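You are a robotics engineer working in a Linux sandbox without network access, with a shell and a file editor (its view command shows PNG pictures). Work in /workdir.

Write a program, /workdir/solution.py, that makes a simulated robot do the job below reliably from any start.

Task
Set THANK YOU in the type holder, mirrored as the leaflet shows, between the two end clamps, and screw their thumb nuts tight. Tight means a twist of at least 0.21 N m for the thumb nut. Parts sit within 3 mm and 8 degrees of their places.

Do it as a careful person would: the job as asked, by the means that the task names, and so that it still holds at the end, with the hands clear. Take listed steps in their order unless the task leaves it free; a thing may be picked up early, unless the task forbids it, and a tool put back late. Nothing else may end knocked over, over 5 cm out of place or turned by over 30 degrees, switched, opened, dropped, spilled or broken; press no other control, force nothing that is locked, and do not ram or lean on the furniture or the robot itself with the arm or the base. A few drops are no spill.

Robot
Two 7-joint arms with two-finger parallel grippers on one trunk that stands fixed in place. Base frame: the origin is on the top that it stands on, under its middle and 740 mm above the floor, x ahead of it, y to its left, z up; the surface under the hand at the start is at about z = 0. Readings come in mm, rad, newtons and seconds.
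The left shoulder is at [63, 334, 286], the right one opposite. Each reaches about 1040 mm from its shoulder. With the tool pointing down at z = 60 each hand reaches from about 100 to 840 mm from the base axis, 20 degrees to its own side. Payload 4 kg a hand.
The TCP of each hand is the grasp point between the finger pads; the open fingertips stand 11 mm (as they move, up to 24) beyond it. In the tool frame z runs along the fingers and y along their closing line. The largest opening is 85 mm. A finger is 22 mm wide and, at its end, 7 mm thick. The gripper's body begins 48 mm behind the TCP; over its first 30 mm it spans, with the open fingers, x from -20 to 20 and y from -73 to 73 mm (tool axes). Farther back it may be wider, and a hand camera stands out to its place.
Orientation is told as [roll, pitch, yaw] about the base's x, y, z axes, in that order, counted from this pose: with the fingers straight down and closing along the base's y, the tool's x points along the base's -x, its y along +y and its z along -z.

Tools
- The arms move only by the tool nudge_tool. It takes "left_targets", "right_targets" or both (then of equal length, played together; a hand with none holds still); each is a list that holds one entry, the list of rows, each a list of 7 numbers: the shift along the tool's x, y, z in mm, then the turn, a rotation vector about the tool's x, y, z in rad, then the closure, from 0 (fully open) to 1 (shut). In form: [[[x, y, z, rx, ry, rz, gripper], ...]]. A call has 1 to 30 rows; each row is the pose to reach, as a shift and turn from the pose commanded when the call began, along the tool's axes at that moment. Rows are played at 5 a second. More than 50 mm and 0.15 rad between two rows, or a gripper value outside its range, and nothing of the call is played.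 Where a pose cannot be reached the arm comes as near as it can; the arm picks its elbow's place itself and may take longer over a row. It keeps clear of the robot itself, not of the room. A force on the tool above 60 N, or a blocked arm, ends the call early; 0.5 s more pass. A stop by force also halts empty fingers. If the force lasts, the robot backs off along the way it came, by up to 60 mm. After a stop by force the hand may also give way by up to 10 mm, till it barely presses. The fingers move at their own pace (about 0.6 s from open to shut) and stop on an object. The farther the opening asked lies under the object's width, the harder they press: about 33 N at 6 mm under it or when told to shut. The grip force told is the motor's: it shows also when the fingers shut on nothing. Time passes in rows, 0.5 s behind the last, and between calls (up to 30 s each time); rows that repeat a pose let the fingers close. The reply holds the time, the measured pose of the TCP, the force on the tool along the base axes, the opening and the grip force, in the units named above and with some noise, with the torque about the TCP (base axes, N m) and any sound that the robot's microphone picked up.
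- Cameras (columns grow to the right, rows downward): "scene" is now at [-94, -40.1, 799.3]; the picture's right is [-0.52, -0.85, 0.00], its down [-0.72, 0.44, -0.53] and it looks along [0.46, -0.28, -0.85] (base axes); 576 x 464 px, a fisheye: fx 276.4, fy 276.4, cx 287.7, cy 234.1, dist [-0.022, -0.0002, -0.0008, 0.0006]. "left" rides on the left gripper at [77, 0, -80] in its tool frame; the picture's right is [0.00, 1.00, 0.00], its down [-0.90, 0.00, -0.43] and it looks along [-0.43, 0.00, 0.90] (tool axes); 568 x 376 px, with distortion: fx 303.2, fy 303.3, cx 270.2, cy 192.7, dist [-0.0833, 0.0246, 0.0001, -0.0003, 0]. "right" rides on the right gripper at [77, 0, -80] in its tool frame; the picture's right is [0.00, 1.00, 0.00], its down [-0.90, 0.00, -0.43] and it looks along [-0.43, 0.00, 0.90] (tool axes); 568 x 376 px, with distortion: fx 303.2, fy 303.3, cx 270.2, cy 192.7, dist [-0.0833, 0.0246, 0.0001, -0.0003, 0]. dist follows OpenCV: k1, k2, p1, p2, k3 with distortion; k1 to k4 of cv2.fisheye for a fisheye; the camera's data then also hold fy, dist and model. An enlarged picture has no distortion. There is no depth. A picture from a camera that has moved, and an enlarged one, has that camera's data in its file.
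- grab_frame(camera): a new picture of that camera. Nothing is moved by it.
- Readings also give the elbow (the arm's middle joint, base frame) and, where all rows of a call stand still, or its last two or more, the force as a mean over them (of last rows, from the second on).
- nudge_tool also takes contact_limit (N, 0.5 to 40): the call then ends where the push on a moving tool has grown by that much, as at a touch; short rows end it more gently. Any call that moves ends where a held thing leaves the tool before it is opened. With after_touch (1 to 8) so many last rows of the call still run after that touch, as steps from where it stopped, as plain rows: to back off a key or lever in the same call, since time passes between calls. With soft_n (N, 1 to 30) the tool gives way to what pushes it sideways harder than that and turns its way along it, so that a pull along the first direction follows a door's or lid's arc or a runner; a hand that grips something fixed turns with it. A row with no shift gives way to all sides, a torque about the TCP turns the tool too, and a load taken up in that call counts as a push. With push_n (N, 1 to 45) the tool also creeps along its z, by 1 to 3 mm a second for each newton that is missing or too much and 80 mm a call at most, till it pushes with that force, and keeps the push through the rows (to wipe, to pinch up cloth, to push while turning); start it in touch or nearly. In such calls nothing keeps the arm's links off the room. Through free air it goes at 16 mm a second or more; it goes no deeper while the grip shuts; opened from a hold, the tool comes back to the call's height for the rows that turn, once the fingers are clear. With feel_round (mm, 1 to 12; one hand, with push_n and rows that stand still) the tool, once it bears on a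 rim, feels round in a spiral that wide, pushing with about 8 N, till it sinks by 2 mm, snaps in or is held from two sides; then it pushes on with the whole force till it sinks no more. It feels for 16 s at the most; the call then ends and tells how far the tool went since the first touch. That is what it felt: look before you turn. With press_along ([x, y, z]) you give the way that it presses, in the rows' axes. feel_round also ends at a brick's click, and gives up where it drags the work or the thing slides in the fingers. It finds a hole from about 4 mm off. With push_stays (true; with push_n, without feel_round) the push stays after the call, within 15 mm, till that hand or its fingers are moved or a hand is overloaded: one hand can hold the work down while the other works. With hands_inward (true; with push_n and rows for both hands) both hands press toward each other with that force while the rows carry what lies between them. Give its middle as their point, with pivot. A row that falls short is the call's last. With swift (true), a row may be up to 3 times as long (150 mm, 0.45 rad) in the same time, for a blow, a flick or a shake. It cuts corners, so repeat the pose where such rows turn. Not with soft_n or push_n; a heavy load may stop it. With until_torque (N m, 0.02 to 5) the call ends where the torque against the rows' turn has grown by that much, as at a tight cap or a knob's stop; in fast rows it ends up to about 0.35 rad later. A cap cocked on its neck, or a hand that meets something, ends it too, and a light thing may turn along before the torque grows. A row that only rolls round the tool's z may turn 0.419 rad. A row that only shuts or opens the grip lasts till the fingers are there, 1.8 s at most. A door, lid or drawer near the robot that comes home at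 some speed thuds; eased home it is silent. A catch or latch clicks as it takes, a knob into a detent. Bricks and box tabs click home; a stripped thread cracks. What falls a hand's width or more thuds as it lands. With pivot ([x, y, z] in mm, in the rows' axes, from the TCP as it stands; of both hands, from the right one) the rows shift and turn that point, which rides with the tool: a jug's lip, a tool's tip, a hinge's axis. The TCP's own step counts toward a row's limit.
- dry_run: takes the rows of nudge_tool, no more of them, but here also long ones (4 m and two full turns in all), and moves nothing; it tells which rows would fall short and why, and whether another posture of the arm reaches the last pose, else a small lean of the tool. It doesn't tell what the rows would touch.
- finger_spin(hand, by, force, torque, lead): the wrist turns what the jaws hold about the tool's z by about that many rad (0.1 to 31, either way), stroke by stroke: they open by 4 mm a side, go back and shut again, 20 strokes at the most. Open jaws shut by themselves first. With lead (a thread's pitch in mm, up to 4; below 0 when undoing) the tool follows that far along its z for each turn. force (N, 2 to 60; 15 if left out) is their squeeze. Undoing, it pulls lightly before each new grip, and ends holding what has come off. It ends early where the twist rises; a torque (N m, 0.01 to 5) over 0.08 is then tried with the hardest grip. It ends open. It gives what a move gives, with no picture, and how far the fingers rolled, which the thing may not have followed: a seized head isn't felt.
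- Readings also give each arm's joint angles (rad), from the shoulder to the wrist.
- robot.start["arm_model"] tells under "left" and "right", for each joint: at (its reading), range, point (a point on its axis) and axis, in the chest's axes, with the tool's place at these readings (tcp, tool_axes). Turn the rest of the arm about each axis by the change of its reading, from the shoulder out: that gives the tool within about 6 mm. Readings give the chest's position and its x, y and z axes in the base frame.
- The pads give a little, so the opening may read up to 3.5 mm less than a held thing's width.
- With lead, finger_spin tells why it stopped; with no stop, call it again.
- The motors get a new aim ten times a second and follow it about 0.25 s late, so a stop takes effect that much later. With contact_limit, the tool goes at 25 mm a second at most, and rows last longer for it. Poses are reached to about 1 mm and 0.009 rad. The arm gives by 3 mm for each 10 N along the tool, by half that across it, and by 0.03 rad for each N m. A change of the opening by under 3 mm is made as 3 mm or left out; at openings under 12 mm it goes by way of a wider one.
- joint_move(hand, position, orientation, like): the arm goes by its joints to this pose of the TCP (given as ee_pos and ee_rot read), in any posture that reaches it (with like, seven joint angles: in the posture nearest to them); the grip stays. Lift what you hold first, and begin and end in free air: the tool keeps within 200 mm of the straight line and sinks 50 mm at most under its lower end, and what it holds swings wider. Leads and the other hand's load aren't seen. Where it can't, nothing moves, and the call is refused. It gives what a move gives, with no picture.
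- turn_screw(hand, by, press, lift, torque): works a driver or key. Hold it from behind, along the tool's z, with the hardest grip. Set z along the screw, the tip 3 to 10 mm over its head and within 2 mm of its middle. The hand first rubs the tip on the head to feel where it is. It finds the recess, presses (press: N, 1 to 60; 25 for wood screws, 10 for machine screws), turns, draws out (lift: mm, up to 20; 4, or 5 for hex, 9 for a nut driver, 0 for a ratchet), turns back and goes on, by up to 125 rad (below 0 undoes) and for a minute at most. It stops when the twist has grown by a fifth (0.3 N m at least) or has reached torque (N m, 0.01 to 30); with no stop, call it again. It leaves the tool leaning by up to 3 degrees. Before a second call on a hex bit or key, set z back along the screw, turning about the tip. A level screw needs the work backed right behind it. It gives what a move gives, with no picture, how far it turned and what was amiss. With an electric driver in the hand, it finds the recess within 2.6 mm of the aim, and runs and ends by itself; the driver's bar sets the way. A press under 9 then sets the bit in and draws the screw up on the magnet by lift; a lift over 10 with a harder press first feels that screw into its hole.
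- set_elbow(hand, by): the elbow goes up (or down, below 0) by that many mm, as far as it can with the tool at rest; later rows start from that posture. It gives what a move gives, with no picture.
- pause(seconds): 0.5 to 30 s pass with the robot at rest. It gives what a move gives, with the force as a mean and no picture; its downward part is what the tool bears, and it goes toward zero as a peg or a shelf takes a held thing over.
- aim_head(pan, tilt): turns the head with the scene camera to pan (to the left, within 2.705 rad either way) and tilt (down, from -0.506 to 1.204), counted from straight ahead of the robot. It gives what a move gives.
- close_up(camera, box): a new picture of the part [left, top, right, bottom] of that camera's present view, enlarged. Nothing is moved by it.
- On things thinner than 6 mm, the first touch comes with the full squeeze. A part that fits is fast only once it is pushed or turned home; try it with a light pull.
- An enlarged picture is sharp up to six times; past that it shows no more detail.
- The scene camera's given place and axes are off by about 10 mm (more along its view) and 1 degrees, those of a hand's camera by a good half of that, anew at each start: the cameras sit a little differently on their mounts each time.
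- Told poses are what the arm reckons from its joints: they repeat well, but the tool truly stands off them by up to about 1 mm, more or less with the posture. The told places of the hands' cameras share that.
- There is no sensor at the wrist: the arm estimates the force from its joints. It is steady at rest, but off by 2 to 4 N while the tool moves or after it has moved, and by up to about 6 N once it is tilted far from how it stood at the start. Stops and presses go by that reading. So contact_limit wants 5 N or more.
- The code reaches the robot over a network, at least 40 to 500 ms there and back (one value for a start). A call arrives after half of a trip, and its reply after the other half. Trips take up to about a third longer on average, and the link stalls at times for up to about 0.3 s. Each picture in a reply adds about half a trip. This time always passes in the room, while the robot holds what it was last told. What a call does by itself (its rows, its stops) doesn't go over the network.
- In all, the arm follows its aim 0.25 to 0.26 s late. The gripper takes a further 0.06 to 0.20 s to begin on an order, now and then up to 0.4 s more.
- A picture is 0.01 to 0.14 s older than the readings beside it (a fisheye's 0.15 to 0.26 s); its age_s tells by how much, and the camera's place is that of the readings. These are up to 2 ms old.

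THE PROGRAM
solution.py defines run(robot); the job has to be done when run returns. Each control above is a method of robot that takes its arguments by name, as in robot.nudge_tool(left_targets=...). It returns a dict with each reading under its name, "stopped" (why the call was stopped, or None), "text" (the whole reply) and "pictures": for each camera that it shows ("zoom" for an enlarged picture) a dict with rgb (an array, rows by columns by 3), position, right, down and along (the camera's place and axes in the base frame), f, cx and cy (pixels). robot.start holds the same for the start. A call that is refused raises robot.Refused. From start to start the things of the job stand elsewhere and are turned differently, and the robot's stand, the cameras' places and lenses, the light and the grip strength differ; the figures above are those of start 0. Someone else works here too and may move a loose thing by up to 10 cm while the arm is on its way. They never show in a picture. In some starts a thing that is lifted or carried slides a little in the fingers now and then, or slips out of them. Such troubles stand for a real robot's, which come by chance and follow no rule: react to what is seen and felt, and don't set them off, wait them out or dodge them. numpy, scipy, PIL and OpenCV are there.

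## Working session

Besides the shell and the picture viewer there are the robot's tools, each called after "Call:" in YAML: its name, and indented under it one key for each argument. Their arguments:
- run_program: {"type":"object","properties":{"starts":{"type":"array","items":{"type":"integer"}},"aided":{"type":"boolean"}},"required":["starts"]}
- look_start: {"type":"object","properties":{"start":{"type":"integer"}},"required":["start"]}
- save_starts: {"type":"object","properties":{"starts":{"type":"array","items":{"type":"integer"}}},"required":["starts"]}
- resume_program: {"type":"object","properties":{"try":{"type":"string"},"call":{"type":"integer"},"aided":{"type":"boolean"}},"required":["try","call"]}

Start 0 reads:
t: 0.0
left_ee_pos: [377.1, -4.1, 270.2]
left_ee_rot: [0.0, -0.002, 0.0]
left_force: [0.0, 0.0, 0.0]
left_wrist_torque: [0.0, 0.0, 0.0]
left_width: 85.2
left_gripper_force: 0.0
left_joint angles: [0.663, 0.403, -0.216, 1.48, 0.089, 1.265, 2.253]
left_elbow: [193.0, 233.9, 673.1]
right_ee_pos: [466.2, -524.1, 284.8]
right_ee_rot: [0.0, 0.0, 0.0]
right_force: [0.0, 0.0, 0.0]
right_wrist_torque: [0.0, 0.0, 0.0]
right_width: 85.2
right_gripper_force: 0.2
right_joint angles: [-0.016, 0.393, 0.637, 1.506, -0.237, 1.321, -2.466]
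right_elbow: [223.9, -339.1, 672.9]
chest position: [0.0, -0.1, 285.8]
chest axes: [[1.0, 0.0002, 0.0], [-0.0002, 1.0, 0.0], [0.0, 0.0, 1.0]]
head pan, tilt: [-0.546, 1.009]
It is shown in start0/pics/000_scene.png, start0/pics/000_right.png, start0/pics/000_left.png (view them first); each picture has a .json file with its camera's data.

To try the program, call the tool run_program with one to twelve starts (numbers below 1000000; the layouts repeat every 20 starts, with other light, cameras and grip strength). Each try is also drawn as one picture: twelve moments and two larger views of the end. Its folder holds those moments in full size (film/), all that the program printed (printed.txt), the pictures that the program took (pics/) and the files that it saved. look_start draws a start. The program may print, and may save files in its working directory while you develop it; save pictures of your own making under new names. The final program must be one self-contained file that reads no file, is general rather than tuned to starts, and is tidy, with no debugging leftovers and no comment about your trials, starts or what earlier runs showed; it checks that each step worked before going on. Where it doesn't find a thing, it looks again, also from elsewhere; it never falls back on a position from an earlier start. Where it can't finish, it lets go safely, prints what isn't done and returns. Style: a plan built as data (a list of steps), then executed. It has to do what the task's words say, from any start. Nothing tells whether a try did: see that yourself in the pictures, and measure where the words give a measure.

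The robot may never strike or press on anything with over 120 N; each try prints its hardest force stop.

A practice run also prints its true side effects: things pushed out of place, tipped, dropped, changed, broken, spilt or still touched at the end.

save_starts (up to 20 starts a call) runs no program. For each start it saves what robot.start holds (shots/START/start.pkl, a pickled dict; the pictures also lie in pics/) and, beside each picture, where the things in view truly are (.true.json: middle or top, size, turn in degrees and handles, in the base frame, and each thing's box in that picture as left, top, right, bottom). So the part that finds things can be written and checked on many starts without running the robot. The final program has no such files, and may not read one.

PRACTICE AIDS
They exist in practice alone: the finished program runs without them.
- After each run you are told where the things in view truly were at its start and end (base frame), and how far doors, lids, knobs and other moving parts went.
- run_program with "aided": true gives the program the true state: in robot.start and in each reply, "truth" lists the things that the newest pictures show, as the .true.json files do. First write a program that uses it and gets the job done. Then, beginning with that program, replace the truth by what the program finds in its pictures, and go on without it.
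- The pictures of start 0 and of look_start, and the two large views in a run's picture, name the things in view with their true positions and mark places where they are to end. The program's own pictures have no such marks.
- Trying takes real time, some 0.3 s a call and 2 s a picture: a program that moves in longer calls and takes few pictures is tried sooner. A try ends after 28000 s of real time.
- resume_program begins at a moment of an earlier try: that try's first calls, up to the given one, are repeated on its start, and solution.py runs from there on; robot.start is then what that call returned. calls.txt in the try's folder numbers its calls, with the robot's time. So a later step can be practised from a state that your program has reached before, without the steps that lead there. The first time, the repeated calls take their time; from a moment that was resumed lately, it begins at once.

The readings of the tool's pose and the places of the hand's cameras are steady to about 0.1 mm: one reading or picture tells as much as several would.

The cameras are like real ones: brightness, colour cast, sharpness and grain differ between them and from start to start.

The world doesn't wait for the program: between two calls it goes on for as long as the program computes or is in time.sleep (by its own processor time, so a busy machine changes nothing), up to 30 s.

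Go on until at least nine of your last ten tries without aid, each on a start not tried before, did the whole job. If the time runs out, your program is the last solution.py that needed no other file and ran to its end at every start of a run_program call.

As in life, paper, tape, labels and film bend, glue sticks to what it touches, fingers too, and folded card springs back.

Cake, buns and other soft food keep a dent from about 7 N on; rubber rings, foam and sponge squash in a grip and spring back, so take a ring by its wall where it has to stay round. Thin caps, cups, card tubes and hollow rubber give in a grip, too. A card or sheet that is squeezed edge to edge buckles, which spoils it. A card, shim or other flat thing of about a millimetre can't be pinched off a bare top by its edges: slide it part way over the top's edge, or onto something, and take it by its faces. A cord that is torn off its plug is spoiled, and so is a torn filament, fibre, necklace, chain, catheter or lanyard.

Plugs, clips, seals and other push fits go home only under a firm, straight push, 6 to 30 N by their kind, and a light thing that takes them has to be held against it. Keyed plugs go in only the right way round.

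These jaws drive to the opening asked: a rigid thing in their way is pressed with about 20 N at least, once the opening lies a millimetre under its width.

```bash
cd /workdir; ls -laR . | head -50; cat start0/pics/*.json; nproc; free -g; python3 --version
```

```text
.:
total 16
drwxr-xr-x  4 agent agent 4096 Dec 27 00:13 .
drwxr-xr-x 22 root  root  4096 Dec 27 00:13 ..
drwxr-xr-x  2 agent agent 4096 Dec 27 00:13 pics
drwxr-xr-x  3 agent agent 4096 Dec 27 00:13 start0

./pics:
total 8
drwxr-xr-x 2 agent agent 4096 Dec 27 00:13 .
drwxr-xr-x 4 agent agent 4096 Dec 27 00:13 ..

./start0:
total 12
drwxr-xr-x 3 agent agent 4096 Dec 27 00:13 .
drwxr-xr-x 4 agent agent 4096 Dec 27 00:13 ..
drwxr-xr-x 2 agent agent 4096 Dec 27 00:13 pics

./start0/pics:
total 1044
drwxr-xr-x 2 agent agent   4096 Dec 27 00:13 .
drwxr-xr-x 3 agent agent   4096 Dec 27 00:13 ..
-rw-r--r-- 1 agent agent    272 Jan  1  1970 000_left.json
-rw-r--r-- 1 agent agent 358283 Jan  1  1970 000_left.png
-rw-r--r-- 1 agent agent    269 Jan  1  1970 000_right.json
-rw-r--r-- 1 agent agent 299001 Jan  1  1970 000_right.png
-rw-r--r-- 1 agent agent    273 Jan  1  1970 000_scene.json
-rw-r--r-- 1 agent agent 386341 Jan  1  1970 000_scene.png
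{"position": [299.2, -4.2, 350.3], "right": [0.0006, 1.0, -0.0003], "down": [0.9022, -0.0005, 0.4312], "along": [0.4312, -0.0004, -0.9022], "f": 303.2, "cx": 270.2, "cy": 192.7, "fy": 303.3, "dist": [-0.0833, 0.0246, 0.0001, -0.0003, 0], "model": "radial", "age_s": 0.088}{"position": [389.6, -524.1, 363.3], "right": [0.0008, 1.0, 0.0006], "down": [0.9026, -0.001, 0.4306], "along": [0.4306, 0.0001, -0.9026], "f": 303.2, "cx": 270.2, "cy": 192.7, "fy": 303.3, "dist": [-0.0833, 0.0246, 0.0001, -0.0003, 0], "model": "radial", "age_s": 0.1}{"position": [-94.0, -40.1, 799.3], "right": [-0.5197, -0.8544, 0.0], "down": [-0.7227, 0.4396, -0.5334], "along": [0.4557, -0.2772, -0.8459], "f": 276.4, "cx": 287.7, "cy": 234.1, "fy": 276.4, "dist": [-0.022, -0.0002, -0.0008, 0.0006], "model": "fisheye", "age_s": 0.207}2
               total        used        free      shared  buff/cache   available
Mem:               3           0           3           0           0           3
Swap:              0           0           0
Python 3.13.15
```

View /workdir/start0/pics/000_scene.png

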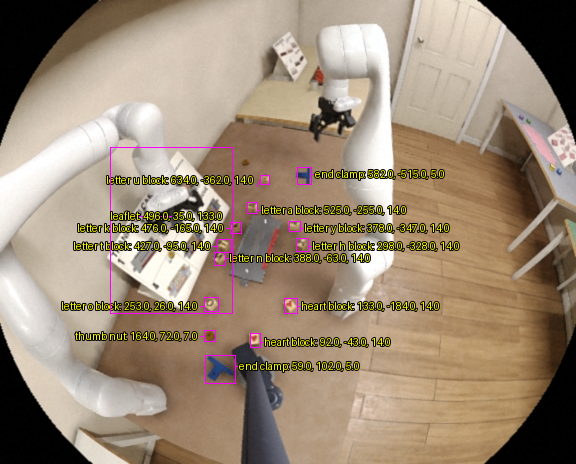

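View /workdir/start0/pics/000_right.png

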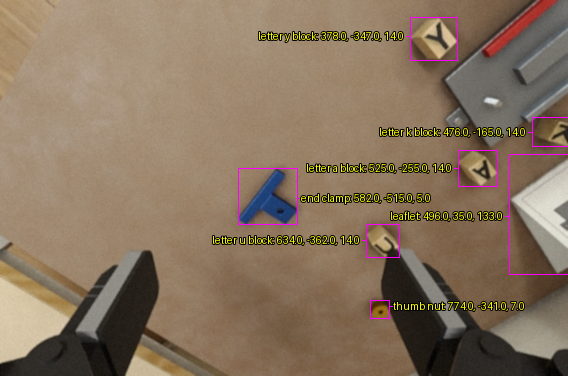

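View /workdir/start0/pics/000_left.png

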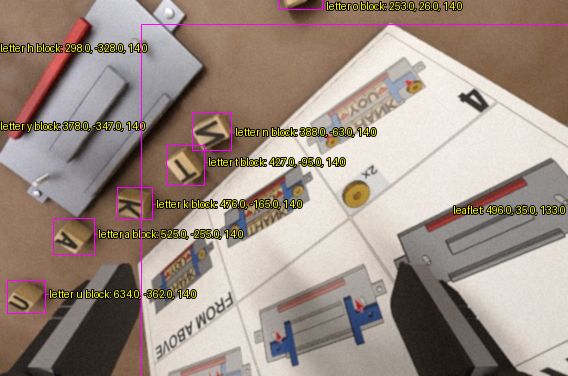

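Call:
save_starts:
  starts: [0,1,2,3,4,5,6,7,8,9,10,11,12,13,14,15,16,17,18,19]

```text
shots/0: start.pkl, pics/000_scene.true.json, pics/000_right.true.json, pics/000_left.true.json
shots/1: start.pkl, pics/000_scene.true.json, pics/000_right.true.json, pics/000_left.true.json
shots/2: start.pkl, pics/000_scene.true.json, pics/000_right.true.json, pics/000_left.true.json
shots/3: start.pkl, pics/000_scene.true.json, pics/000_right.true.json, pics/000_left.true.json
shots/4: start.pkl, pics/000_scene.true.json, pics/000_right.true.json, pics/000_left.true.json
shots/5: start.pkl, pics/000_scene.true.json, pics/000_right.true.json, pics/000_left.true.json
shots/6: start.pkl, pics/000_scene.true.json, pics/000_right.true.json, pics/000_left.true.json
shots/7: start.pkl, pics/000_scene.true.json, pics/000_right.true.json, pics/000_left.true.json
shots/8: start.pkl, pics/000_scene.true.json, pics/000_right.true.json, pics/000_left.true.json
shots/9: start.pkl, pics/000_scene.true.json, pics/000_right.true.json, pics/000_left.true.json
shots/10: start.pkl, pics/000_scene.true.json, pics/000_right.true.json, pics/000_left.true.json
shots/11: start.pkl, pics/000_scene.true.json, pics/000_right.true.json, pics/000_left.true.json
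shots/12: start.pkl, pics/000_scene.true.json, pics/000_right.true.json, pics/000_left.true.json
shots/13: start.pkl, pics/000_scene.true.json, pics/000_right.true.json, pics/000_left.true.json
shots/14: start.pkl, pics/000_scene.true.json, pics/000_right.true.json, pics/000_left.true.json
start 15: the simulator could not run this start; take another
shots/16: start.pkl, pics/000_scene.true.json, pics/000_right.true.json, pics/000_left.true.json
shots/17: start.pkl, pics/000_scene.true.json, pics/000_right.true.json, pics/000_left.true.json
shots/18: start.pkl, pics/000_scene.true.json, pics/000_right.true.json, pics/000_left.true.json
shots/19: start.pkl, pics/000_scene.true.json, pics/000_right.true.json, pics/000_left.true.json
```

Call:
look_start:
  start: 1

```text
t: 0.0
left_ee_pos: [541.1, 45.6, 345.3]
left_ee_rot: [0.0, 0.0, -0.001]
left_force: [0.0, 0.0, 0.0]
left_wrist_torque: [0.0, 0.0, 0.0]
left_width: 85.1
left_gripper_force: 0.0
left_joint angles: [0.379, 0.651, -0.372, 0.85, 0.223, 1.672, 2.485]
left_elbow: [298.0, 242.1, 622.2]
right_ee_pos: [474.3, -430.4, 255.6]
right_ee_rot: [0.0, 0.0, 0.0]
right_force: [0.0, 0.0, 0.0]
right_wrist_torque: [0.0, 0.0, 0.0]
right_width: 85.1
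right_gripper_force: 0.2
right_joint angles: [0.337, 0.393, 0.819, 1.653, -0.302, 1.227, -2.595]
right_elbow: [218.9, -282.1, 673.1]
chest position: [0.0, 0.0, 285.8]
chest axes: [[1.0, -0.0004, 0.0], [0.0004, 1.0, 0.0], [0.0, 0.0, 1.0]]
head pan, tilt: [-0.037, 0.836]
pictures: runs/002_start1/pics/000_scene.png, runs/002_start1/pics/000_right.png, runs/002_start1/pics/000_left.png
```

```bash
cd /workdir; ls shots/0 shots/0/pics runs runs/*; cat shots/0/pics/000_scene.true.json; echo; cat shots/0/pics/000_right.true.json; python3 -c "
import pickle
d=pickle.load(open('shots/0/start.pkl','rb'))
for k,v in d.items():
    if k=='pictures':
        for c,p in v.items(): print(c,{a:(b if a!='rgb' else b.shape) for a,b in p.items()})
    else: print(k,v)
"; pip list 2>/dev/null
```

```text
runs:
002_start1

runs/002_start1:
pics

shots/0:
pics
start.pkl

shots/0/pics:
000_left.json
000_left.png
000_left.true.json
000_right.json
000_right.png
000_right.true.json
000_scene.json
000_scene.png
000_scene.true.json
{"time_s": 0.0, "things": [{"name": "letter t block", "centre": [427.0, -95.0, 14.0], "size": [24.0, 32.0, 28.0], "yaw": -58.0, "tilt": 0, "foot_top_z": [0.0, 29.0], "box": [217, 239, 230, 252]}, {"name": "letter h block", "centre": [298.0, -328.0, 14.0], "size": [24.0, 32.0, 28.0], "yaw": -151.0, "tilt": 0, "foot_top_z": [0.0, 29.0], "box": [296, 238, 308, 251]}, {"name": "letter a block", "centre": [525.0, -255.0, 14.0], "size": [24.0, 32.0, 28.0], "yaw": -43.0, "tilt": 0, "foot_top_z": [0.0, 29.0], "box": [247, 202, 257, 213]}, {"name": "letter n block", "centre": [388.0, -63.0, 14.0], "size": [24.0, 32.0, 28.0], "yaw": -153.0, "tilt": 0, "foot_top_z": [0.0, 29.0], "box": [214, 252, 225, 265]}, {"name": "letter k block", "centre": [476.0, -165.0, 14.0], "size": [24.0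, 32.0, 28.0], "yaw": 167.0, "tilt": 0, "foot_top_z": [0.0, 29.0], "box": [230, 222, 241, 233]}, {"name": "heart block", "centre": [133.0, -184.0, 14.0], "size": [24.0, 32.0, 28.0], "yaw": -84.0, "tilt": 0, "foot_top_z": [0.0, 29.0], "box": [284, 298, 297, 313]}, {"name": "letter y block", "centre": [378.0, -347.0, 14.0], "size": [24.0, 32.0, 28.0], "yaw": 139.0, "tilt": 0, "foot_top_z": [0.0, 29.0], "box": [289, 221, 300, 231]}, {"name": "letter o block", "centre": [253.0, 26.0, 14.0], "size": [24.0, 32.0, 28.0], "yaw": 22.0, "tilt": 0, "foot_top_z": [0.0, 29.0], "box": [204, 297, 218, 311]}, {"name": "letter u block", "centre": [634.0, -362.0, 14.0], "size": [24.0, 32.0, 28.0], "yaw": 137.0, "tilt": 0, "foot_top_z": [0.0, 29.0], "box": [260, 175, 269, 184]}, {"name": "heart block", "centre": [92.0, -43.0, 14.0], "size": [24.0, 32.0, 28.0], "yaw": -113.0, "tilt": 0, "foot_top_z": [0.0, 29.0], "box": [250, 333, 260, 347]}, {"name": "end clamp", "centre": [59.0, 102.0, 5.0], "size": [57.0, 88.0, 10.0], "yaw": 118.0, "tilt": 0, "foot_top_z": [0.0, 10.0], "box": [205, 355, 235, 383]}, {"name": "end clamp", "centre": [582.0, -515.0, 5.0], "size": [57.0, 88.0, 10.0], "yaw": 55.0, "tilt": 0, "foot_top_z": [0.0, 10.0], "box": [297, 167, 311, 184]}, {"name": "thumb nut", "centre": [164.0, 72.0, 7.0], "size": [28.0, 28.0, 14.0], "yaw": 103.0, "tilt": 0, "foot_top_z": [0.0, 14.0], "box": [204, 330, 215, 341]}, {"name": "thumb nut", "centre": [774.0, -341.0, 7.0], "size": [28.0, 28.0, 14.0], "yaw": 119.0, "tilt": 0, "foot_top_z": [0.0, 14.0]}, {"name": "leaflet", "centre": [496.0, 35.0, 133.0], "size": [420.0, 193.0, 265.0], "yaw": -45.0, "tilt": 0, "foot_top_z": [0.0, 265.0], "box": [110, 147, 232, 313]}]}
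{"time_s": 0.0, "things": [{"name": "letter t block", "centre": [427.0, -95.0, 14.0], "size": [24.0, 32.0, 28.0], "yaw": -58.0, "tilt": 0, "foot_top_z": [0.0, 29.0]}, {"name": "letter h block", "centre": [298.0, -328.0, 14.0], "size": [24.0, 32.0, 28.0], "yaw": -151.0, "tilt": 0, "foot_top_z": [0.0, 29.0]}, {"name": "letter a block", "centre": [525.0, -255.0, 14.0], "size": [24.0, 32.0, 28.0], "yaw": -43.0, "tilt": 0, "foot_top_z": [0.0, 29.0], "box": [458, 150, 497, 186]}, {"name": "letter n block", "centre": [388.0, -63.0, 14.0], "size": [24.0, 32.0, 28.0], "yaw": -153.0, "tilt": 0, "foot_top_z": [0.0, 29.0]}, {"name": "letter k block", "centre": [476.0, -165.0, 14.0], "size": [24.0, 32.0, 28.0], "yaw": 167.0, "tilt": 0, "foot_top_z": [0.0, 29.0], "box": [532, 117, 573, 146]}, {"name": "heart block", "centre": [133.0, -184.0, 14.0], "size": [24.0, 32.0, 28.0], "yaw": -84.0, "tilt": 0, "foot_top_z": [0.0, 29.0]}, {"name": "letter y block", "centre": [378.0, -347.0, 14.0], "size": [24.0, 32.0, 28.0], "yaw": 139.0, "tilt": 0, "foot_top_z": [0.0, 29.0], "box": [410, 17, 457, 60]}, {"name": "letter o block", "centre": [253.0, 26.0, 14.0], "size": [24.0, 32.0, 28.0], "yaw": 22.0, "tilt": 0, "foot_top_z": [0.0, 29.0]}, {"name": "letter u block", "centre": [634.0, -362.0, 14.0], "size": [24.0, 32.0, 28.0], "yaw": 137.0, "tilt": 0, "foot_top_z": [0.0, 29.0], "box": [366, 224, 399, 257]}, {"name": "heart block", "centre": [92.0, -43.0, 14.0], "size": [24.0, 32.0, 28.0], "yaw": -113.0, "tilt": 0, "foot_top_z": [0.0, 29.0]}, {"name": "end clamp", "centre": [59.0, 102.0, 5.0], "size": [57.0, 88.0, 10.0], "yaw": 118.0, "tilt": 0, "foot_top_z": [0.0, 10.0]}, {"name": "end clamp", "centre": [582.0, -515.0, 5.0], "size": [57.0, 88.0, 10.0], "yaw": 55.0, "tilt": 0, "foot_top_z": [0.0, 10.0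], "box": [238, 168, 297, 224]}, {"name": "thumb nut", "centre": [164.0, 72.0, 7.0], "size": [28.0, 28.0, 14.0], "yaw": 103.0, "tilt": 0, "foot_top_z": [0.0, 14.0]}, {"name": "thumb nut", "centre": [774.0, -341.0, 7.0], "size": [28.0, 28.0, 14.0], "yaw": 119.0, "tilt": 0, "foot_top_z": [0.0, 14.0], "box": [370, 300, 389, 318]}, {"name": "leaflet", "centre": [496.0, 35.0, 133.0], "size": [420.0, 193.0, 265.0], "yaw": -45.0, "tilt": 0, "foot_top_z": [0.0, 265.0], "box": [509, 154, 573, 274]}]}stopped None
text t: 0.0
left_ee_pos: [377.1, -4.1, 270.2]
left_ee_rot: [0.0, -0.002, 0.0]
left_force: [0.0, 0.0, 0.0]
left_wrist_torque: [0.0, 0.0, 0.0]
left_width: 85.2
left_gripper_force: 0.0
left_joint angles: [0.663, 0.403, -0.216, 1.48, 0.089, 1.265, 2.253]
left_elbow: [193.0, 233.9, 673.1]
right_ee_pos: [466.2, -524.1, 284.8]
right_ee_rot: [0.0, 0.0, 0.0]
right_force: [0.0, 0.0, 0.0]
right_wrist_torque: [0.0, 0.0, 0.0]
right_width: 85.2
right_gripper_force: 0.2
right_joint angles: [-0.016, 0.393, 0.637, 1.506, -0.237, 1.321, -2.466]
right_elbow: [223.9, -339.1, 672.9]
chest position: [0.0, -0.1, 285.8]
chest axes: [[1.0, 0.0002, 0.0], [-0.0002, 1.0, 0.0], [0.0, 0.0, 1.0]]
head pan, tilt: [-0.546, 1.009]
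t 0.0
left_ee_pos [377.1, -4.1, 270.2]
left_ee_rot [0.0, -0.002, 0.0]
left_force [0.0, 0.0, 0.0]
left_wrist_torque [0.0, 0.0, 0.0]
left_width 85.2
left_gripper_force 0.0
left_joint angles [0.663, 0.403, -0.216, 1.48, 0.089, 1.265, 2.253]
left_elbow [193.0, 233.9, 673.1]
right_ee_pos [466.2, -524.1, 284.8]
right_ee_rot [0.0, 0.0, 0.0]
right_force [0.0, 0.0, 0.0]
right_wrist_torque [0.0, 0.0, 0.0]
right_width 85.2
right_gripper_force 0.2
right_joint angles [-0.016, 0.393, 0.637, 1.506, -0.237, 1.321, -2.466]
right_elbow [223.9, -339.1, 672.9]
chest position [0.0, -0.1, 285.8]
chest axes [[1.0, 0.0002, 0.0], [-0.0002, 1.0, 0.0], [0.0, 0.0, 1.0]]
head pan, tilt [-0.546, 1.009]
scene {'position': array([-94. , -40.1, 799.3]), 'right': array([-0.5197, -0.8544,  0.    ]), 'down': array([-0.7227,  0.4396, -0.5334]), 'along': array([ 0.4557, -0.2772, -0.8459]), 'f': 276.4, 'cx': 287.7, 'cy': 234.1, 'fy': 276.4, 'dist': array([-0.022 , -0.0002, -0.0008,  0.0006]), 'model': 'fisheye', 'age_s': 0.207, 'rgb': (464, 576, 3)}
right {'position': array([ 389.6, -524.1,  363.3]), 'right': array([8.e-04, 1.e+00, 6.e-04]), 'down': array([ 0.9026, -0.001 ,  0.4306]), 'along': array([ 4.306e-01,  1.000e-04, -9.026e-01]), 'f': 303.2, 'cx': 270.2, 'cy': 192.7, 'fy': 303.3, 'dist': array([-0.0833,  0.0246,  0.0001, -0.0003,  0.    ]), 'model': 'radial', 'age_s': 0.1, 'rgb': (376, 568, 3)}
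left {'position': array([299.2,  -4.2, 350.3]), 'right': array([ 6.e-04,  1.e+00, -3.e-04]), 'down': array([ 9.022e-01, -5.000e-04,  4.312e-01]), 'along': array([ 4.312e-01, -4.000e-04, -9.022e-01]), 'f': 303.2, 'cx': 270.2, 'cy': 192.7, 'fy': 303.3, 'dist': array([-0.0833,  0.0246,  0.0001, -0.0003,  0.    ]), 'model': 'radial', 'age_s': 0.088, 'rgb': (376, 568, 3)}
arm_model {'left': {'at': [0.66305, 0.40335, -0.21642, 1.48074, 0.08919, 1.26571, 2.25252], 'range': [[-3.05433, 3.05433], [-2.19911, 2.19911], [-3.05433, 3.05433], [0.03491, 2.53073], [-3.05433, 3.05433], [-2.04204, 2.04204], [-3.05433, 3.05433]], 'point': [[60.0, 330.0, -128.3], [63.3, 334.2, 0.0], [132.3, 288.4, 193.5], [192.5, 233.5, 387.6], [313.0, 74.9, 325.8], [376.6, -3.7, 294.1], [376.7, -3.9, 126.6]], 'axis': [[0.0, 0.0, -1.0], [0.6156, 0.7881, 0.0], [0.3093, -0.2416, 0.9198], [0.7568, 0.6481, -0.0843], [0.6012, -0.741, -0.2991], [0.7767, 0.6299, 0.0007], [0.0013, -0.0006, -1.0]], 'slides': [False, False, False, False, False, False, False], 'tcp': [376.9, -4.0, -15.4], 'tool_axes': [[-1.0, 0.0002, -0.0013], [0.0002, 1.0, -0.0006], [0.0013, -0.0006, -1.0]]}, 'right': {'at': [-0.01518, 0.39218, 0.63774, 1.50552, -0.23754, 1.32174, -2.46685], 'range': [[-3.05433, 3.05433], [-2.19911, 2.19911], [-3.05433, 3.05433], [0.03491, 2.53073], [-3.05433, 3.05433], [-2.04204, 2.04204], [-3.05433, 3.05433]], 'point': [[60.0, -330.0, -128.3], [59.9, -335.4, 0.0], [140.2, -343.0, 194.4], [224.2, -339.1, 387.4], [385.5, -460.3, 334.6], [465.7, -524.4, 308.6], [465.9, -524.2, 141.1]], 'axis': [[0.0, 0.0, 1.0], [0.0153, 0.9999, 0.0], [-0.3822, 0.0058, -0.9241], [0.5624, 0.7949, -0.2276], [-0.7566, 0.6058, 0.2462], [0.6251, 0.7805, 0.0004], [-0.0005, -0.0002, 1.0]], 'slides': [False, False, False, False, False, False,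 False], 'tcp': [466.0, -524.2, -0.9], 'tool_axes': [[-1.0, 0.0005, -0.0005], [0.0005, 1.0, 0.0002], [0.0005, 0.0002, -1.0]]}}
```

View /workdir/runs/002_start1/pics/000_scene.png

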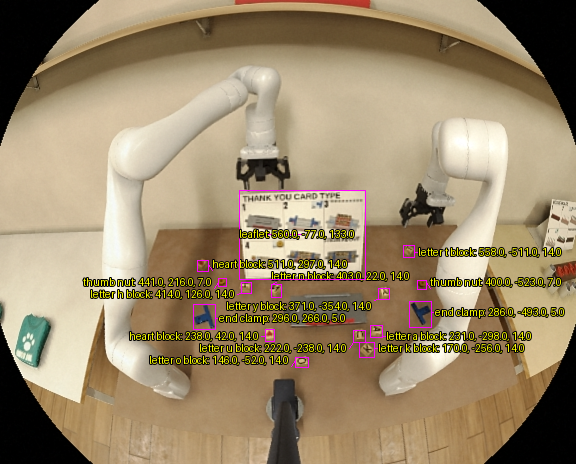

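View /workdir/runs/002_start1/pics/000_left.png

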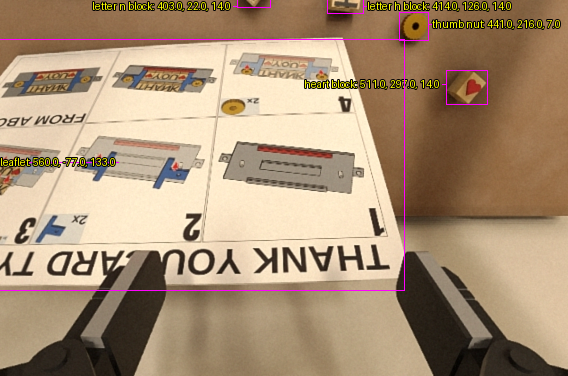

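View /workdir/runs/002_start1/pics/000_right.png

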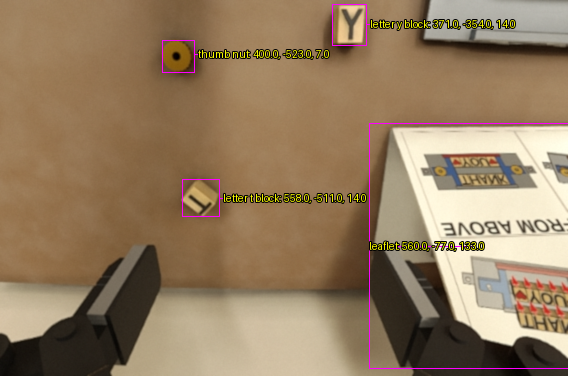

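```bash
cd /workdir; cat > solution.py <<'EOF'
import numpy as np
def run(robot):
    r = robot.close_up(camera="scene", box=[232,180,376,290])
    print(r.keys()); print({k:v for k,v in r['pictures']['zoom'].items() if k!='rgb'}, r['pictures']['zoom']['rgb'].shape); print(r['text'])
    r = robot.close_up(camera="scene", box=[270,270,380,340])
    r = robot.close_up(camera="left", box=[200,40,400,240])
    r = robot.close_up(camera="left", box=[50,40,230,240])
    r = robot.close_up(camera="left", box=[220,40,350,125])
    r = robot.close_up(camera="left", box=[100,45,230,120])
    r = robot.close_up(camera="left", box=[0,50,120,130])
    r = robot.close_up(camera="right", box=[410,135,550,215])
    r = robot.close_up(camera="right", box=[450,240,568,345])
    print({k:v for k,v in r['pictures']['zoom'].items() if k!='rgb'}, r['pictures']['zoom']['rgb'].shape); print(r['text'])
EOF
python3 - <<'EOF'
import json,glob
for s in range(20):
    try: t=json.load(open(f'shots/{s}/pics/000_scene.true.json'))['things']
    except: continue
    print(s, [(x['name'].replace('letter ','').replace(' block',''),int(x['centre'][0]),int(x['centre'][1]),int(x['centre'][2]),int(x['yaw']),x['tilt']) for x in t])
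EOF
```

```text
0 [('t', 427, -95, 14, -58, 0), ('h', 298, -328, 14, -151, 0), ('a', 525, -255, 14, -43, 0), ('n', 388, -63, 14, -153, 0), ('k', 476, -165, 14, 167, 0), ('heart', 133, -184, 14, -84, 0), ('y', 378, -347, 14, 139, 0), ('o', 253, 26, 14, 22, 0), ('u', 634, -362, 14, 137, 0), ('heart', 92, -43, 14, -113, 0), ('end clamp', 59, 102, 5, 118, 0), ('end clamp', 582, -515, 5, 55, 0), ('thumb nut', 164, 72, 7, 103, 0), ('thumb nut', 774, -341, 7, 119, 0), ('leaflet', 496, 35, 133, -45, 0)]
1 [('t', 558, -511, 14, -43, 0), ('h', 414, 126, 14, 176, 0), ('a', 231, -298, 14, 164, 0), ('n', 403, 22, 14, 49, 0), ('k', 170, -256, 14, 129, 0), ('heart', 511, 297, 14, 58, 0), ('y', 371, -354, 14, 92, 0), ('o', 146, -52, 14, -169, 0), ('u', 222, -238, 14, 91, 0), ('heart', 238, 42, 14, 96, 0), ('end clamp', 296, 266, 5, 114, 0), ('end clamp', 286, -493, 5, -74, 0), ('thumb nut', 441, 216, 7, -88, 0), ('thumb nut', 400, -523, 7, -26, 0), ('leaflet', 560, -77, 133, -88, 0)]
2 [('t', 178, -289, 14, -98, 0), ('h', 423, -158, 14, -21, 0), ('a', 195, -233, 14, -44, 0), ('n', 172, -52, 14, -134, 0), ('k', 114, -251, 14, -172, 0), ('heart', 87, -24, 14, -57, 0), ('y', 417, -296, 14, 150, 0), ('o', 497, 82, 14, -78, 0), ('u', 330, -494, 14, 137, 0), ('heart', 427, 108, 14, 33, 0), ('end clamp', 239, 266, 5, 54, 0), ('end clamp', 237, -493, 5, -53, 0), ('thumb nut', 363, 99, 7, 157, 0), ('thumb nut', 518, -484, 7, -109, 0), ('leaflet', 566, -181, 133, -90, 0)]
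3 [('t', 347, -140, 14, 12, 0), ('h', 272, 457, 14, -172, 0), ('a', 236, -167, 14, -31, 0), ('n', 169, 346, 14, -40, 0), ('k', 216, 153, 14, -61, 0), ('heart', 402, 698, 14, 5, 0), ('y', 445, 267, 14, -23, 0), ('u', 442, 6, 14, 130, 0), ('heart', 337, 463, 14, 160, 0), ('end clamp', 301, -6, 5, -66, 0), ('thumb nut', 446, 540, 7, 73, 0), ('thumb nut', 423, -119, 7, 56, 0), ('leaflet', 592, 268, 133, -88, 0)]
4 [('t', 515, -546, 14, -102, 0), ('h', 512, -189, 14, -141, 0), ('a', 601, -404, 14, -20, 0), ('n', 483, -396, 14, -82, 0), ('k', 304, -385, 14, -59, 0), ('heart', 224, -123, 14, 58, 0), ('y', 402, -499, 14, -91, 0), ('o', 345, -71, 14, -13, 0), ('u', 569, -318, 14, 134, 0), ('heart', 152, -139, 14, 171, 0), ('end clamp', 210, 7, 5, 132, 0), ('end clamp', 641, -526, 5, -35, 0), ('thumb nut', 271, 144, 7, -156, 0), ('thumb nut', 801, -410, 7, -23, 0), ('leaflet', 596, -40, 133, -45, 0)]
5 [('t', 308, -265, 14, -82, 0), ('h', 703, 309, 14, 53, 0), ('a', 289, -55, 14, -20, 0), ('n', 540, 201, 14, 40, 0), ('k', 170, 85, 14, 61, 0), ('heart', 479, 145, 14, -74, 0), ('y', 11, 171, 14, -144, 0), ('o', 572, 248, 14, 54, 0), ('u', 321, 1, 14, 28, 0), ('heart', 393, 332, 14, -26, 0), ('end clamp', 502, 438, 5, 127, 0), ('end clamp', 92, -95, 5, -108, 0), ('thumb nut', 688, 398, 7, 155, 0), ('thumb nut', 184, -40, 7, 169, 0), ('leaflet', 525, -30, 133, -135, 0)]
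6 [('t', 394, -374, 14, 144, 0), ('h', 25, -254, 14, -155, 0), ('a', 387, -59, 14, 1, 0), ('n', 485, -139, 14, 66, 0), ('k', 245, -325, 14, -121, 0), ('heart', 105, 151, 14, 161, 0), ('y', 471, -345, 14, -24, 0), ('o', 127, -100, 14, -144, 0), ('u', 681, -344, 14, -133, 0), ('heart', 253, 84, 14, 157, 0), ('end clamp', 144, 33, 5, 124, 0), ('end clamp', 558, -514, 5, -74, 0), ('thumb nut', 145, 241, 7, 153, 0), ('thumb nut', 559, -360, 7, 176, 0), ('leaflet', 543, 16, 133, -47, 0)]
7 [('t', 299, 378, 14, 25, 0), ('h', 366, 353, 14, -88, 0), ('a', 236, 62, 14, 113, 0), ('n', 374, 505, 14, -43, 0), ('k', 499, 191, 14, -154, 0), ('heart', 610, 423, 14, 124, 0), ('y', 109, -102, 14, 18, 0), ('o', 542, 367, 14, 29, 0), ('u', 97, 194, 14, 124, 0), ('heart', 801, 275, 14, 85, 0), ('end clamp', 581, 620, 5, 49, 0), ('end clamp', 164, 10, 5, 57, 0), ('thumb nut', 663, 376, 7, 3, 0), ('thumb nut', 311, -111, 7, -159, 0), ('leaflet', 556, 27, 133, -140, 0)]
8 [('t', 539, -185, 14, 21, 0), ('h', 111, 25, 14, -154, 0), ('a', 184, -216, 14, 74, 0), ('n', 111, -67, 14, 133, 0), ('k', 269, -383, 14, -23, 0), ('heart', 216, 153, 14, 8, 0), ('y', 624, -385, 14, 123, 0), ('o', 83, -156, 14, -11, 0), ('u', 516, -240, 14, 15, 0), ('heart', 271, 62, 14, 117, 0), ('end clamp', -40, 102, 5, 120, 0), ('end clamp', 490, -364, 5, -9, 0), ('thumb nut', -1, 249, 7, -99, 0), ('thumb nut', 450, -227, 7, 41, 0), ('leaflet', 454, 101, 133, -45, 0)]
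9 [('t', 254, -360, 14, 171, 0), ('h', 120, -92, 14, -13, 0), ('a', 496, -322, 14, 96, 0), ('n', 271, 222, 14, -119, 0), ('k', 296, -405, 14, 126, 0), ('heart', 163, -288, 14, -49, 0), ('y', 412, -170, 14, -69, 0), ('o', 209, -79, 14, -140, 0), ('u', 473, -616, 14, -141, 0), ('heart', 262, -59, 14, 69, 0), ('end clamp', 68, 86, 5, 22, 0), ('end clamp', 434, -492, 5, -24, 0), ('thumb nut', 281, 96, 7, 156, 0), ('thumb nut', 734, -337, 7, 74, 0), ('leaflet', 526, -84, 133, -47, 0)]
10 [('t', 463, -491, 14, -99, 0), ('h', 246, 69, 14, 5, 0), ('a', 424, -429, 14, 4, 0), ('n', 218, -123, 14, -106, 0), ('k', 508, -190, 14, 129, 0), ('heart', 242, -34, 14, 59, 0), ('y', 796, -335, 14, -64, 0), ('o', 325, -315, 14, -24, 0), ('u', 668, -424, 14, 136, 0), ('heart', 437, -129, 14, 44, 0), ('end clamp', 93, -105, 5, 164, 0), ('end clamp', 721, -511, 5, -69, 0), ('thumb nut', 147, 118, 7, -35, 0), ('thumb nut', 594, -479, 7, 8, 0), ('leaflet', 581, -54, 133, -49, 0)]
11 [('t', 167, -293, 14, -58, 0), ('h', 381, -17, 14, 107, 0), ('a', 306, -512, 14, 108, 0), ('n', 247, -29, 14, -179, 0), ('k', 160, -345, 14, -66, 0), ('heart', 211, -137, 14, -157, 0), ('y', 562, -479, 14, 58, 0), ('o', 408, -97, 14, 54, 0), ('u', 248, -539, 14, -30, 0), ('heart', 415, -236, 14, 99, 0), ('end clamp', 154, 59, 5, 94, 0), ('end clamp', 387, -593, 5, 80, 0), ('thumb nut', 487, 104, 7, -61, 0), ('thumb nut', 443, -679, 7, -112, 0), ('leaflet', 559, -227, 133, -94, 0)]
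12 [('t', 249, -50, 14, -48, 0), ('h', 315, 515, 14, -42, 0), ('a', 293, 285, 14, 132, 0), ('n', 603, 300, 14, -10, 0), ('k', 192, 207, 14, -41, 0), ('heart', 375, 369, 14, 142, 0), ('y', 228, 243, 14, -158, 0), ('o', 803, 394, 14, -55, 0), ('u', 97, -43, 14, 45, 0), ('heart', 355, 310, 14, -166, 0), ('end clamp', 618, 440, 5, 29, 0), ('end clamp', 130, 64, 5, 147, 0), ('thumb nut', 748, 342, 7, -147, 0), ('thumb nut', 172, -95, 7, -153, 0), ('leaflet', 505, -6, 133, -132, 0)]
13 [('t', 404, -390, 14, -66, 0), ('h', 380, 115, 14, -7, 0), ('a', 557, -455, 14, 33, 0), ('n', 268, -325, 14, -92, 0), ('k', 385, -515, 14, 87, 0), ('heart', 246, -257, 14, 175, 0), ('y', 240, -405, 14, 37, 0), ('o', 295, -74, 14, 53, 0), ('u', 682, -310, 14, -55, 0), ('heart', 582, -282, 14, -106, 0), ('end clamp', 133, 7, 5, 123, 0), ('end clamp', 576, -610, 5, 10, 0), ('thumb nut', 224, -43, 7, -172, 0), ('thumb nut', 736, -471, 7, 38, 0), ('leaflet', 619, -56, 133, -46, 0)]
14 [('t', 430, -80, 14, -35, 0), ('h', 367, -313, 14, -89, 0), ('a', 523, -365, 14, -84, 0), ('n', 254, -331, 14, 136, 0), ('k', 556, -316, 14, -171, 0), ('heart', 333, 74, 14, 121, 0), ('y', 359, -386, 14, -15, 0), ('o', 251, -143, 14, 25, 0), ('u', 575, -243, 14, 33, 0), ('heart', 513, -161, 14, -137, 0), ('end clamp', 180, -61, 5, 84, 0), ('end clamp', 576, -446, 5, -116, 0), ('thumb nut', 351, 149, 7, -47, 0), ('thumb nut', 663, -337, 7, -72, 0), ('leaflet', 596, -41, 133, -45, 0)]
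16 [('t', 411, -201, 14, -33, 0), ('h', 107, 128, 14, -172, 0), ('a', 302, -379, 14, 89, 0), ('n', 282, -50, 14, -154, 0), ('k', 240, -474, 14, -4, 0), ('heart', 161, -240, 14, 76, 0), ('y', 331, -204, 14, 109, 0), ('o', -64, -66, 14, -68, 0), ('u', 344, -76, 14, 22, 0), ('heart', 277, 12, 14, -47, 0), ('end clamp', -51, 151, 5, -119, 0), ('end clamp', 531, -348, 5, -45, 0), ('thumb nut', 37, 232, 7, 97, 0), ('thumb nut', 583, -267, 7, 137, 0), ('leaflet', 399, 88, 133, -46, 0)]
17 [('t', 264, -449, 14, -11, 0), ('h', 439, -114, 14, -84, 0), ('a', 497, -166, 14, 157, 0), ('n', 38, -147, 14, 4, 0), ('k', 536, -243, 14, -81, 0), ('heart', 171, -21, 14, -67, 0), ('y', 362, -439, 14, -116, 0), ('o', 213, 72, 14, -160, 0), ('u', 639, -456, 14, 177, 0), ('heart', 192, -202, 14, -140, 0), ('end clamp', 98, 100, 5, 72, 0), ('end clamp', 486, -398, 5, -43, 0), ('thumb nut', 185, 126, 7, -123, 0), ('thumb nut', 683, -299, 7, -94, 0), ('leaflet', 468, 59, 133, -44, 0)]
18 [('t', 586, -487, 14, 179, 0), ('h', 328, -306, 14, 38, 0), ('a', 476, -298, 14, 109, 0), ('n', 163, -98, 14, 141, 0), ('k', 608, -407, 14, -88, 0), ('heart', 204, 193, 14, 114, 0), ('y', 305, -462, 14, 43, 0), ('o', 65, -119, 14, 5, 0), ('u', 228, -230, 14, -80, 0), ('heart', 51, 221, 14, -156, 0), ('end clamp', 123, 114, 5, 144, 0), ('end clamp', 498, -401, 5, -66, 0), ('thumb nut', 253, 115, 7, -112, 0), ('thumb nut', 701, -334, 7, -108, 0), ('leaflet', 509, -61, 133, -41, 0)]
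19 [('h', 387, -308, 14, 114, 0), ('a', 189, -277, 14, 112, 0), ('n', 166, -206, 14, 95, 0), ('k', 337, -453, 14, -52, 0), ('heart', 477, 71, 14, -130, 0), ('y', 278, -391, 14, 70, 0), ('o', 390, -95, 14, -144, 0), ('u', 470, -541, 14, -109, 0), ('heart', 270, -22, 14, 75, 0), ('end clamp', 139, 174, 5, 110, 0), ('end clamp', 299, -615, 5, -157, 0), ('thumb nut', 245, 51, 7, 127, 0), ('thumb nut', 428, -609, 7, -29, 0), ('leaflet', 543, -200, 133, -90, 0)]
```

Call:
run_program:
  starts: [1]

```text
start 1: the program ran to its end; ended at 3 s after 9 calls; force stops 0; side effects: none; picture: runs/003_start1/film.png
truly, at the start (base frame, mm): letter t block middle [558.0, -511.0, 14.0], turned -43.0 degrees; letter h block middle [414.0, 126.0, 14.0], turned 176.0 degrees; letter a block middle [231.0, -298.0, 14.0], turned 164.0 degrees; letter n block middle [403.0, 22.0, 14.0], turned 49.0 degrees; letter k block middle [170.0, -256.0, 14.0], turned 129.0 degrees; heart block middle [511.0, 297.0, 14.0], turned 58.0 degrees; letter y block middle [371.0, -354.0, 14.0], turned 92.0 degrees; letter o block middle [146.0, -52.0, 14.0], turned -169.0 degrees; letter u block middle [222.0, -238.0, 14.0], turned 91.0 degrees; heart block middle [238.0, 42.0, 14.0], turned 96.0 degrees; end clamp middle [296.0, 266.0, 5.0], turned 114.0 degrees; end clamp middle [286.0, -493.0, 5.0], turned -74.0 degrees; thumb nut middle [441.0, 216.0, 7.0], turned -88.0 degrees; thumb nut middle [400.0, -523.0, 7.0], turned -26.0 degrees; leaflet middle [560.0, -77.0, 133.0], turned -88.0 degrees
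truly, at the end (base frame, mm): letter t block middle [558.0, -511.0, 14.0], turned -43.0 degrees; letter h block middle [414.0, 126.0, 14.0], turned 176.0 degrees; letter a block middle [231.0, -298.0, 14.0], turned 164.0 degrees; letter n block middle [403.0, 22.0, 14.0], turned 49.0 degrees; letter k block middle [170.0, -256.0, 14.0], turned 129.0 degrees; heart block middle [511.0, 297.0, 14.0], turned 58.0 degrees; letter y block middle [371.0, -354.0, 14.0], turned 92.0 degrees; letter o block middle [146.0, -52.0, 14.0], turned -169.0 degrees; letter u block middle [222.0, -238.0, 14.0], turned 91.0 degrees; heart block middle [238.0, 42.0, 14.0], turned 96.0 degrees; end clamp middle [296.0, 266.0, 5.0], turned 114.0 degrees; end clamp middle [286.0, -493.0, 5.0], turned -74.0 degrees; thumb nut middle [441.0, 216.0, 7.0], turned -88.0 degrees; thumb nut middle [400.0, -523.0, 7.0], turned -26.0 degrees; leaflet middle [560.0, -77.0, 133.0], turned -88.0 degrees
dict_keys(['stopped', 'text', '3.83 times; it has an f, cx and cy of its own', 'pictures'])
{'position': array([-71.1,  -3.2, 813.5]), 'right': array([-0.0358, -0.9994,  0.    ]), 'down': array([-0.7418,  0.0266, -0.6701]), 'along': array([ 0.6697, -0.024 , -0.7423]), 'f': 1058.1, 'cx': 219.6, 'cy': 284.3, 'age_s': 0.169} (576, 576, 3)
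3.83 times; it has an f, cx and cy of its own
{'position': array([ 397.9, -429.8,  333.5]), 'right': array([ 2.8e-03,  1.0e+00, -1.0e-04]), 'down': array([ 0.9026, -0.0025,  0.4306]), 'along': array([ 0.4306, -0.0013, -0.9026]), 'f': 994.8, 'cx': -494.3, 'cy': -160.1, 'age_s': 0.039} (377, 568, 3)
3.28 times; it has an f, cx and cy of its own
```

```bash
cd /workdir; ls -R runs/003_start1; cat runs/003_start1/calls.txt; cat runs/003_start1/pics/001_zoom.json
```

```text
runs/003_start1:
calls.txt
film
film.png
pics
printed.txt
solution.py

runs/003_start1/film:
00_0s.png
01_0s.png
02_0s.png
03_0s.png
04_0s.png
05_0s.png
06_3s.png
07_3s.png
08_3s.png
09_3s.png
10_3s.png
11_3s.png

runs/003_start1/pics:
000_left.json
000_left.png
000_right.json
000_right.png
000_scene.json
000_scene.png
001_zoom.json
001_zoom.png
002_zoom.json
002_zoom.png
003_zoom.json
003_zoom.png
004_zoom.json
004_zoom.png
005_zoom.json
005_zoom.png
006_zoom.json
006_zoom.png
007_zoom.json
007_zoom.png
008_zoom.json
008_zoom.png
009_zoom.json
009_zoom.png
1 0.1 s close_up
2 0.5 s close_up
3 0.8 s close_up
4 1.1 s close_up
5 1.4 s close_up
6 1.8 s close_up
7 2.1 s close_up
8 2.4 s close_up
9 2.7 s close_up
{"position": [-71.1, -3.2, 813.5], "right": [-0.0358, -0.9994, 0.0], "down": [-0.7418, 0.0266, -0.6701], "along": [0.6697, -0.024, -0.7423], "f": 1058.1, "cx": 219.6, "cy": 284.3, "age_s": 0.169}
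```

View /workdir/runs/003_start1/film.png

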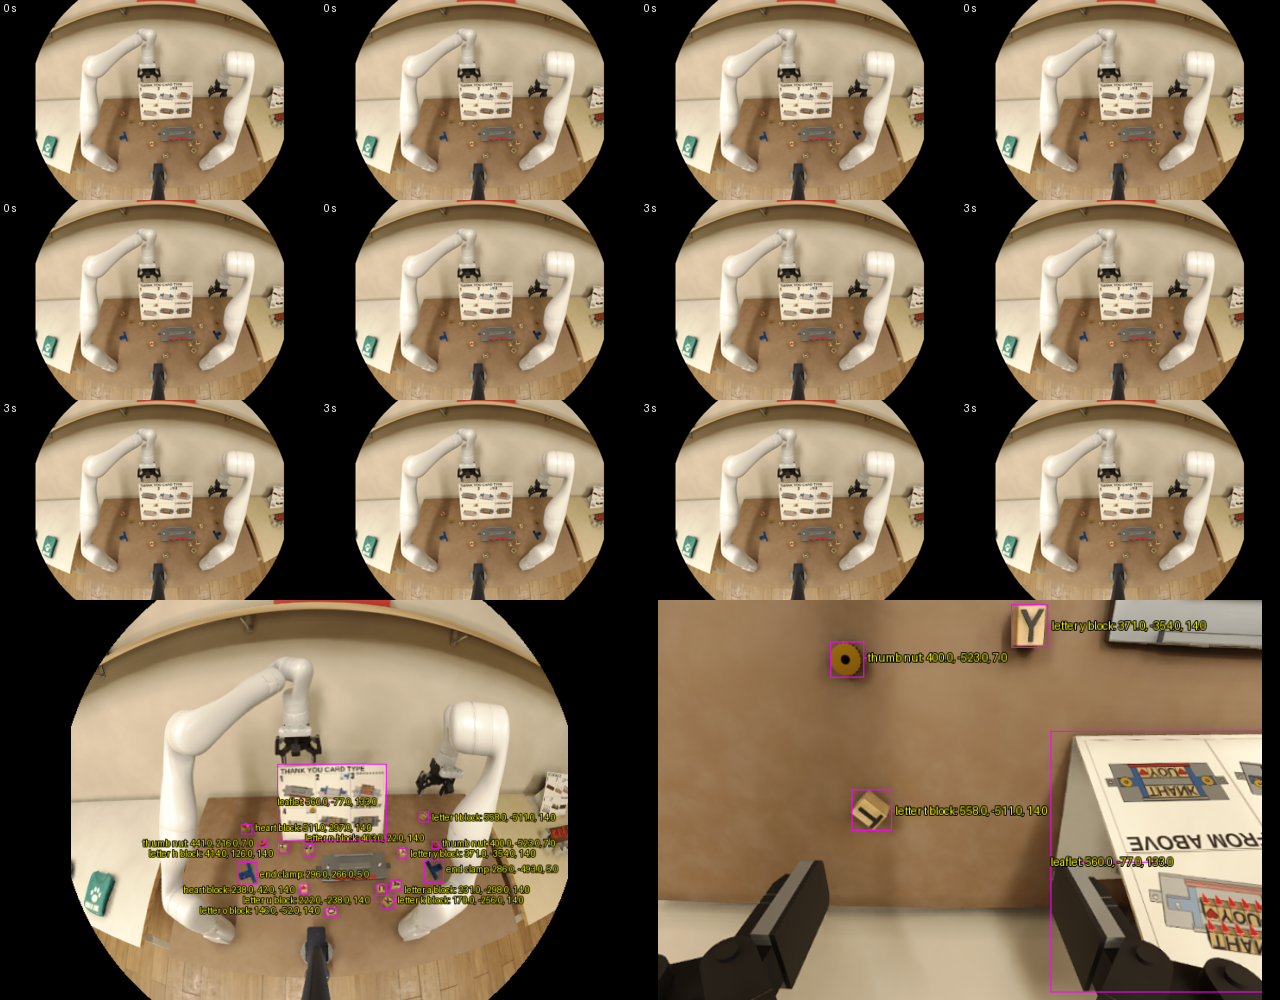

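```bash
cd /workdir; mkdir -p tmp; cat > mont.py <<'EOF'
import sys, cv2, numpy as np
def mont(ims, cols, out, labels=None):
    h=max(i.shape[0] for i in ims); w=max(i.shape[1] for i in ims)
    rows=(len(ims)+cols-1)//cols
    M=np.zeros((rows*h,cols*w,3),np.uint8)
    for k,i in enumerate(ims):
        if i.ndim==2: i=cv2.cvtColor(i,cv2.COLOR_GRAY2BGR)
        i=np.ascontiguousarray(i).copy()
        if labels: cv2.putText(i,str(labels[k]),(3,14),0,0.45,(0,255,255),1)
        M[k//cols*h:k//cols*h+i.shape[0],k%cols*w:k%cols*w+i.shape[1]]=i
    cv2.imwrite(out,M)
if __name__=='__main__':
    out,cols=sys.argv[1],int(sys.argv[2]); fs=sys.argv[3:]
    sc=1
    if fs[0].startswith('x'): sc=float(fs[0][1:]); fs=fs[1:]
    ims=[cv2.imread(f) for f in fs]
    if sc!=1: ims=[cv2.resize(i,None,fx=sc,fy=sc,interpolation=cv2.INTER_AREA if sc<1 else cv2.INTER_CUBIC) for i in ims]
    mont(ims,cols,out,[f.split('/')[-1][:-4] if 'shots' not in f else f.split('/')[1] for f in fs])
EOF
python3 mont.py tmp/a.png 2 runs/003_start1/pics/00[12]_zoom.png
python3 - <<'EOF'
import cv2
from mont import mont
mont([cv2.imread(f'runs/003_start1/pics/00{i}_zoom.png')[::-1,::-1] for i in range(3,10)],3,'tmp/b.png')
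EOF
```

```text
(no output)
```

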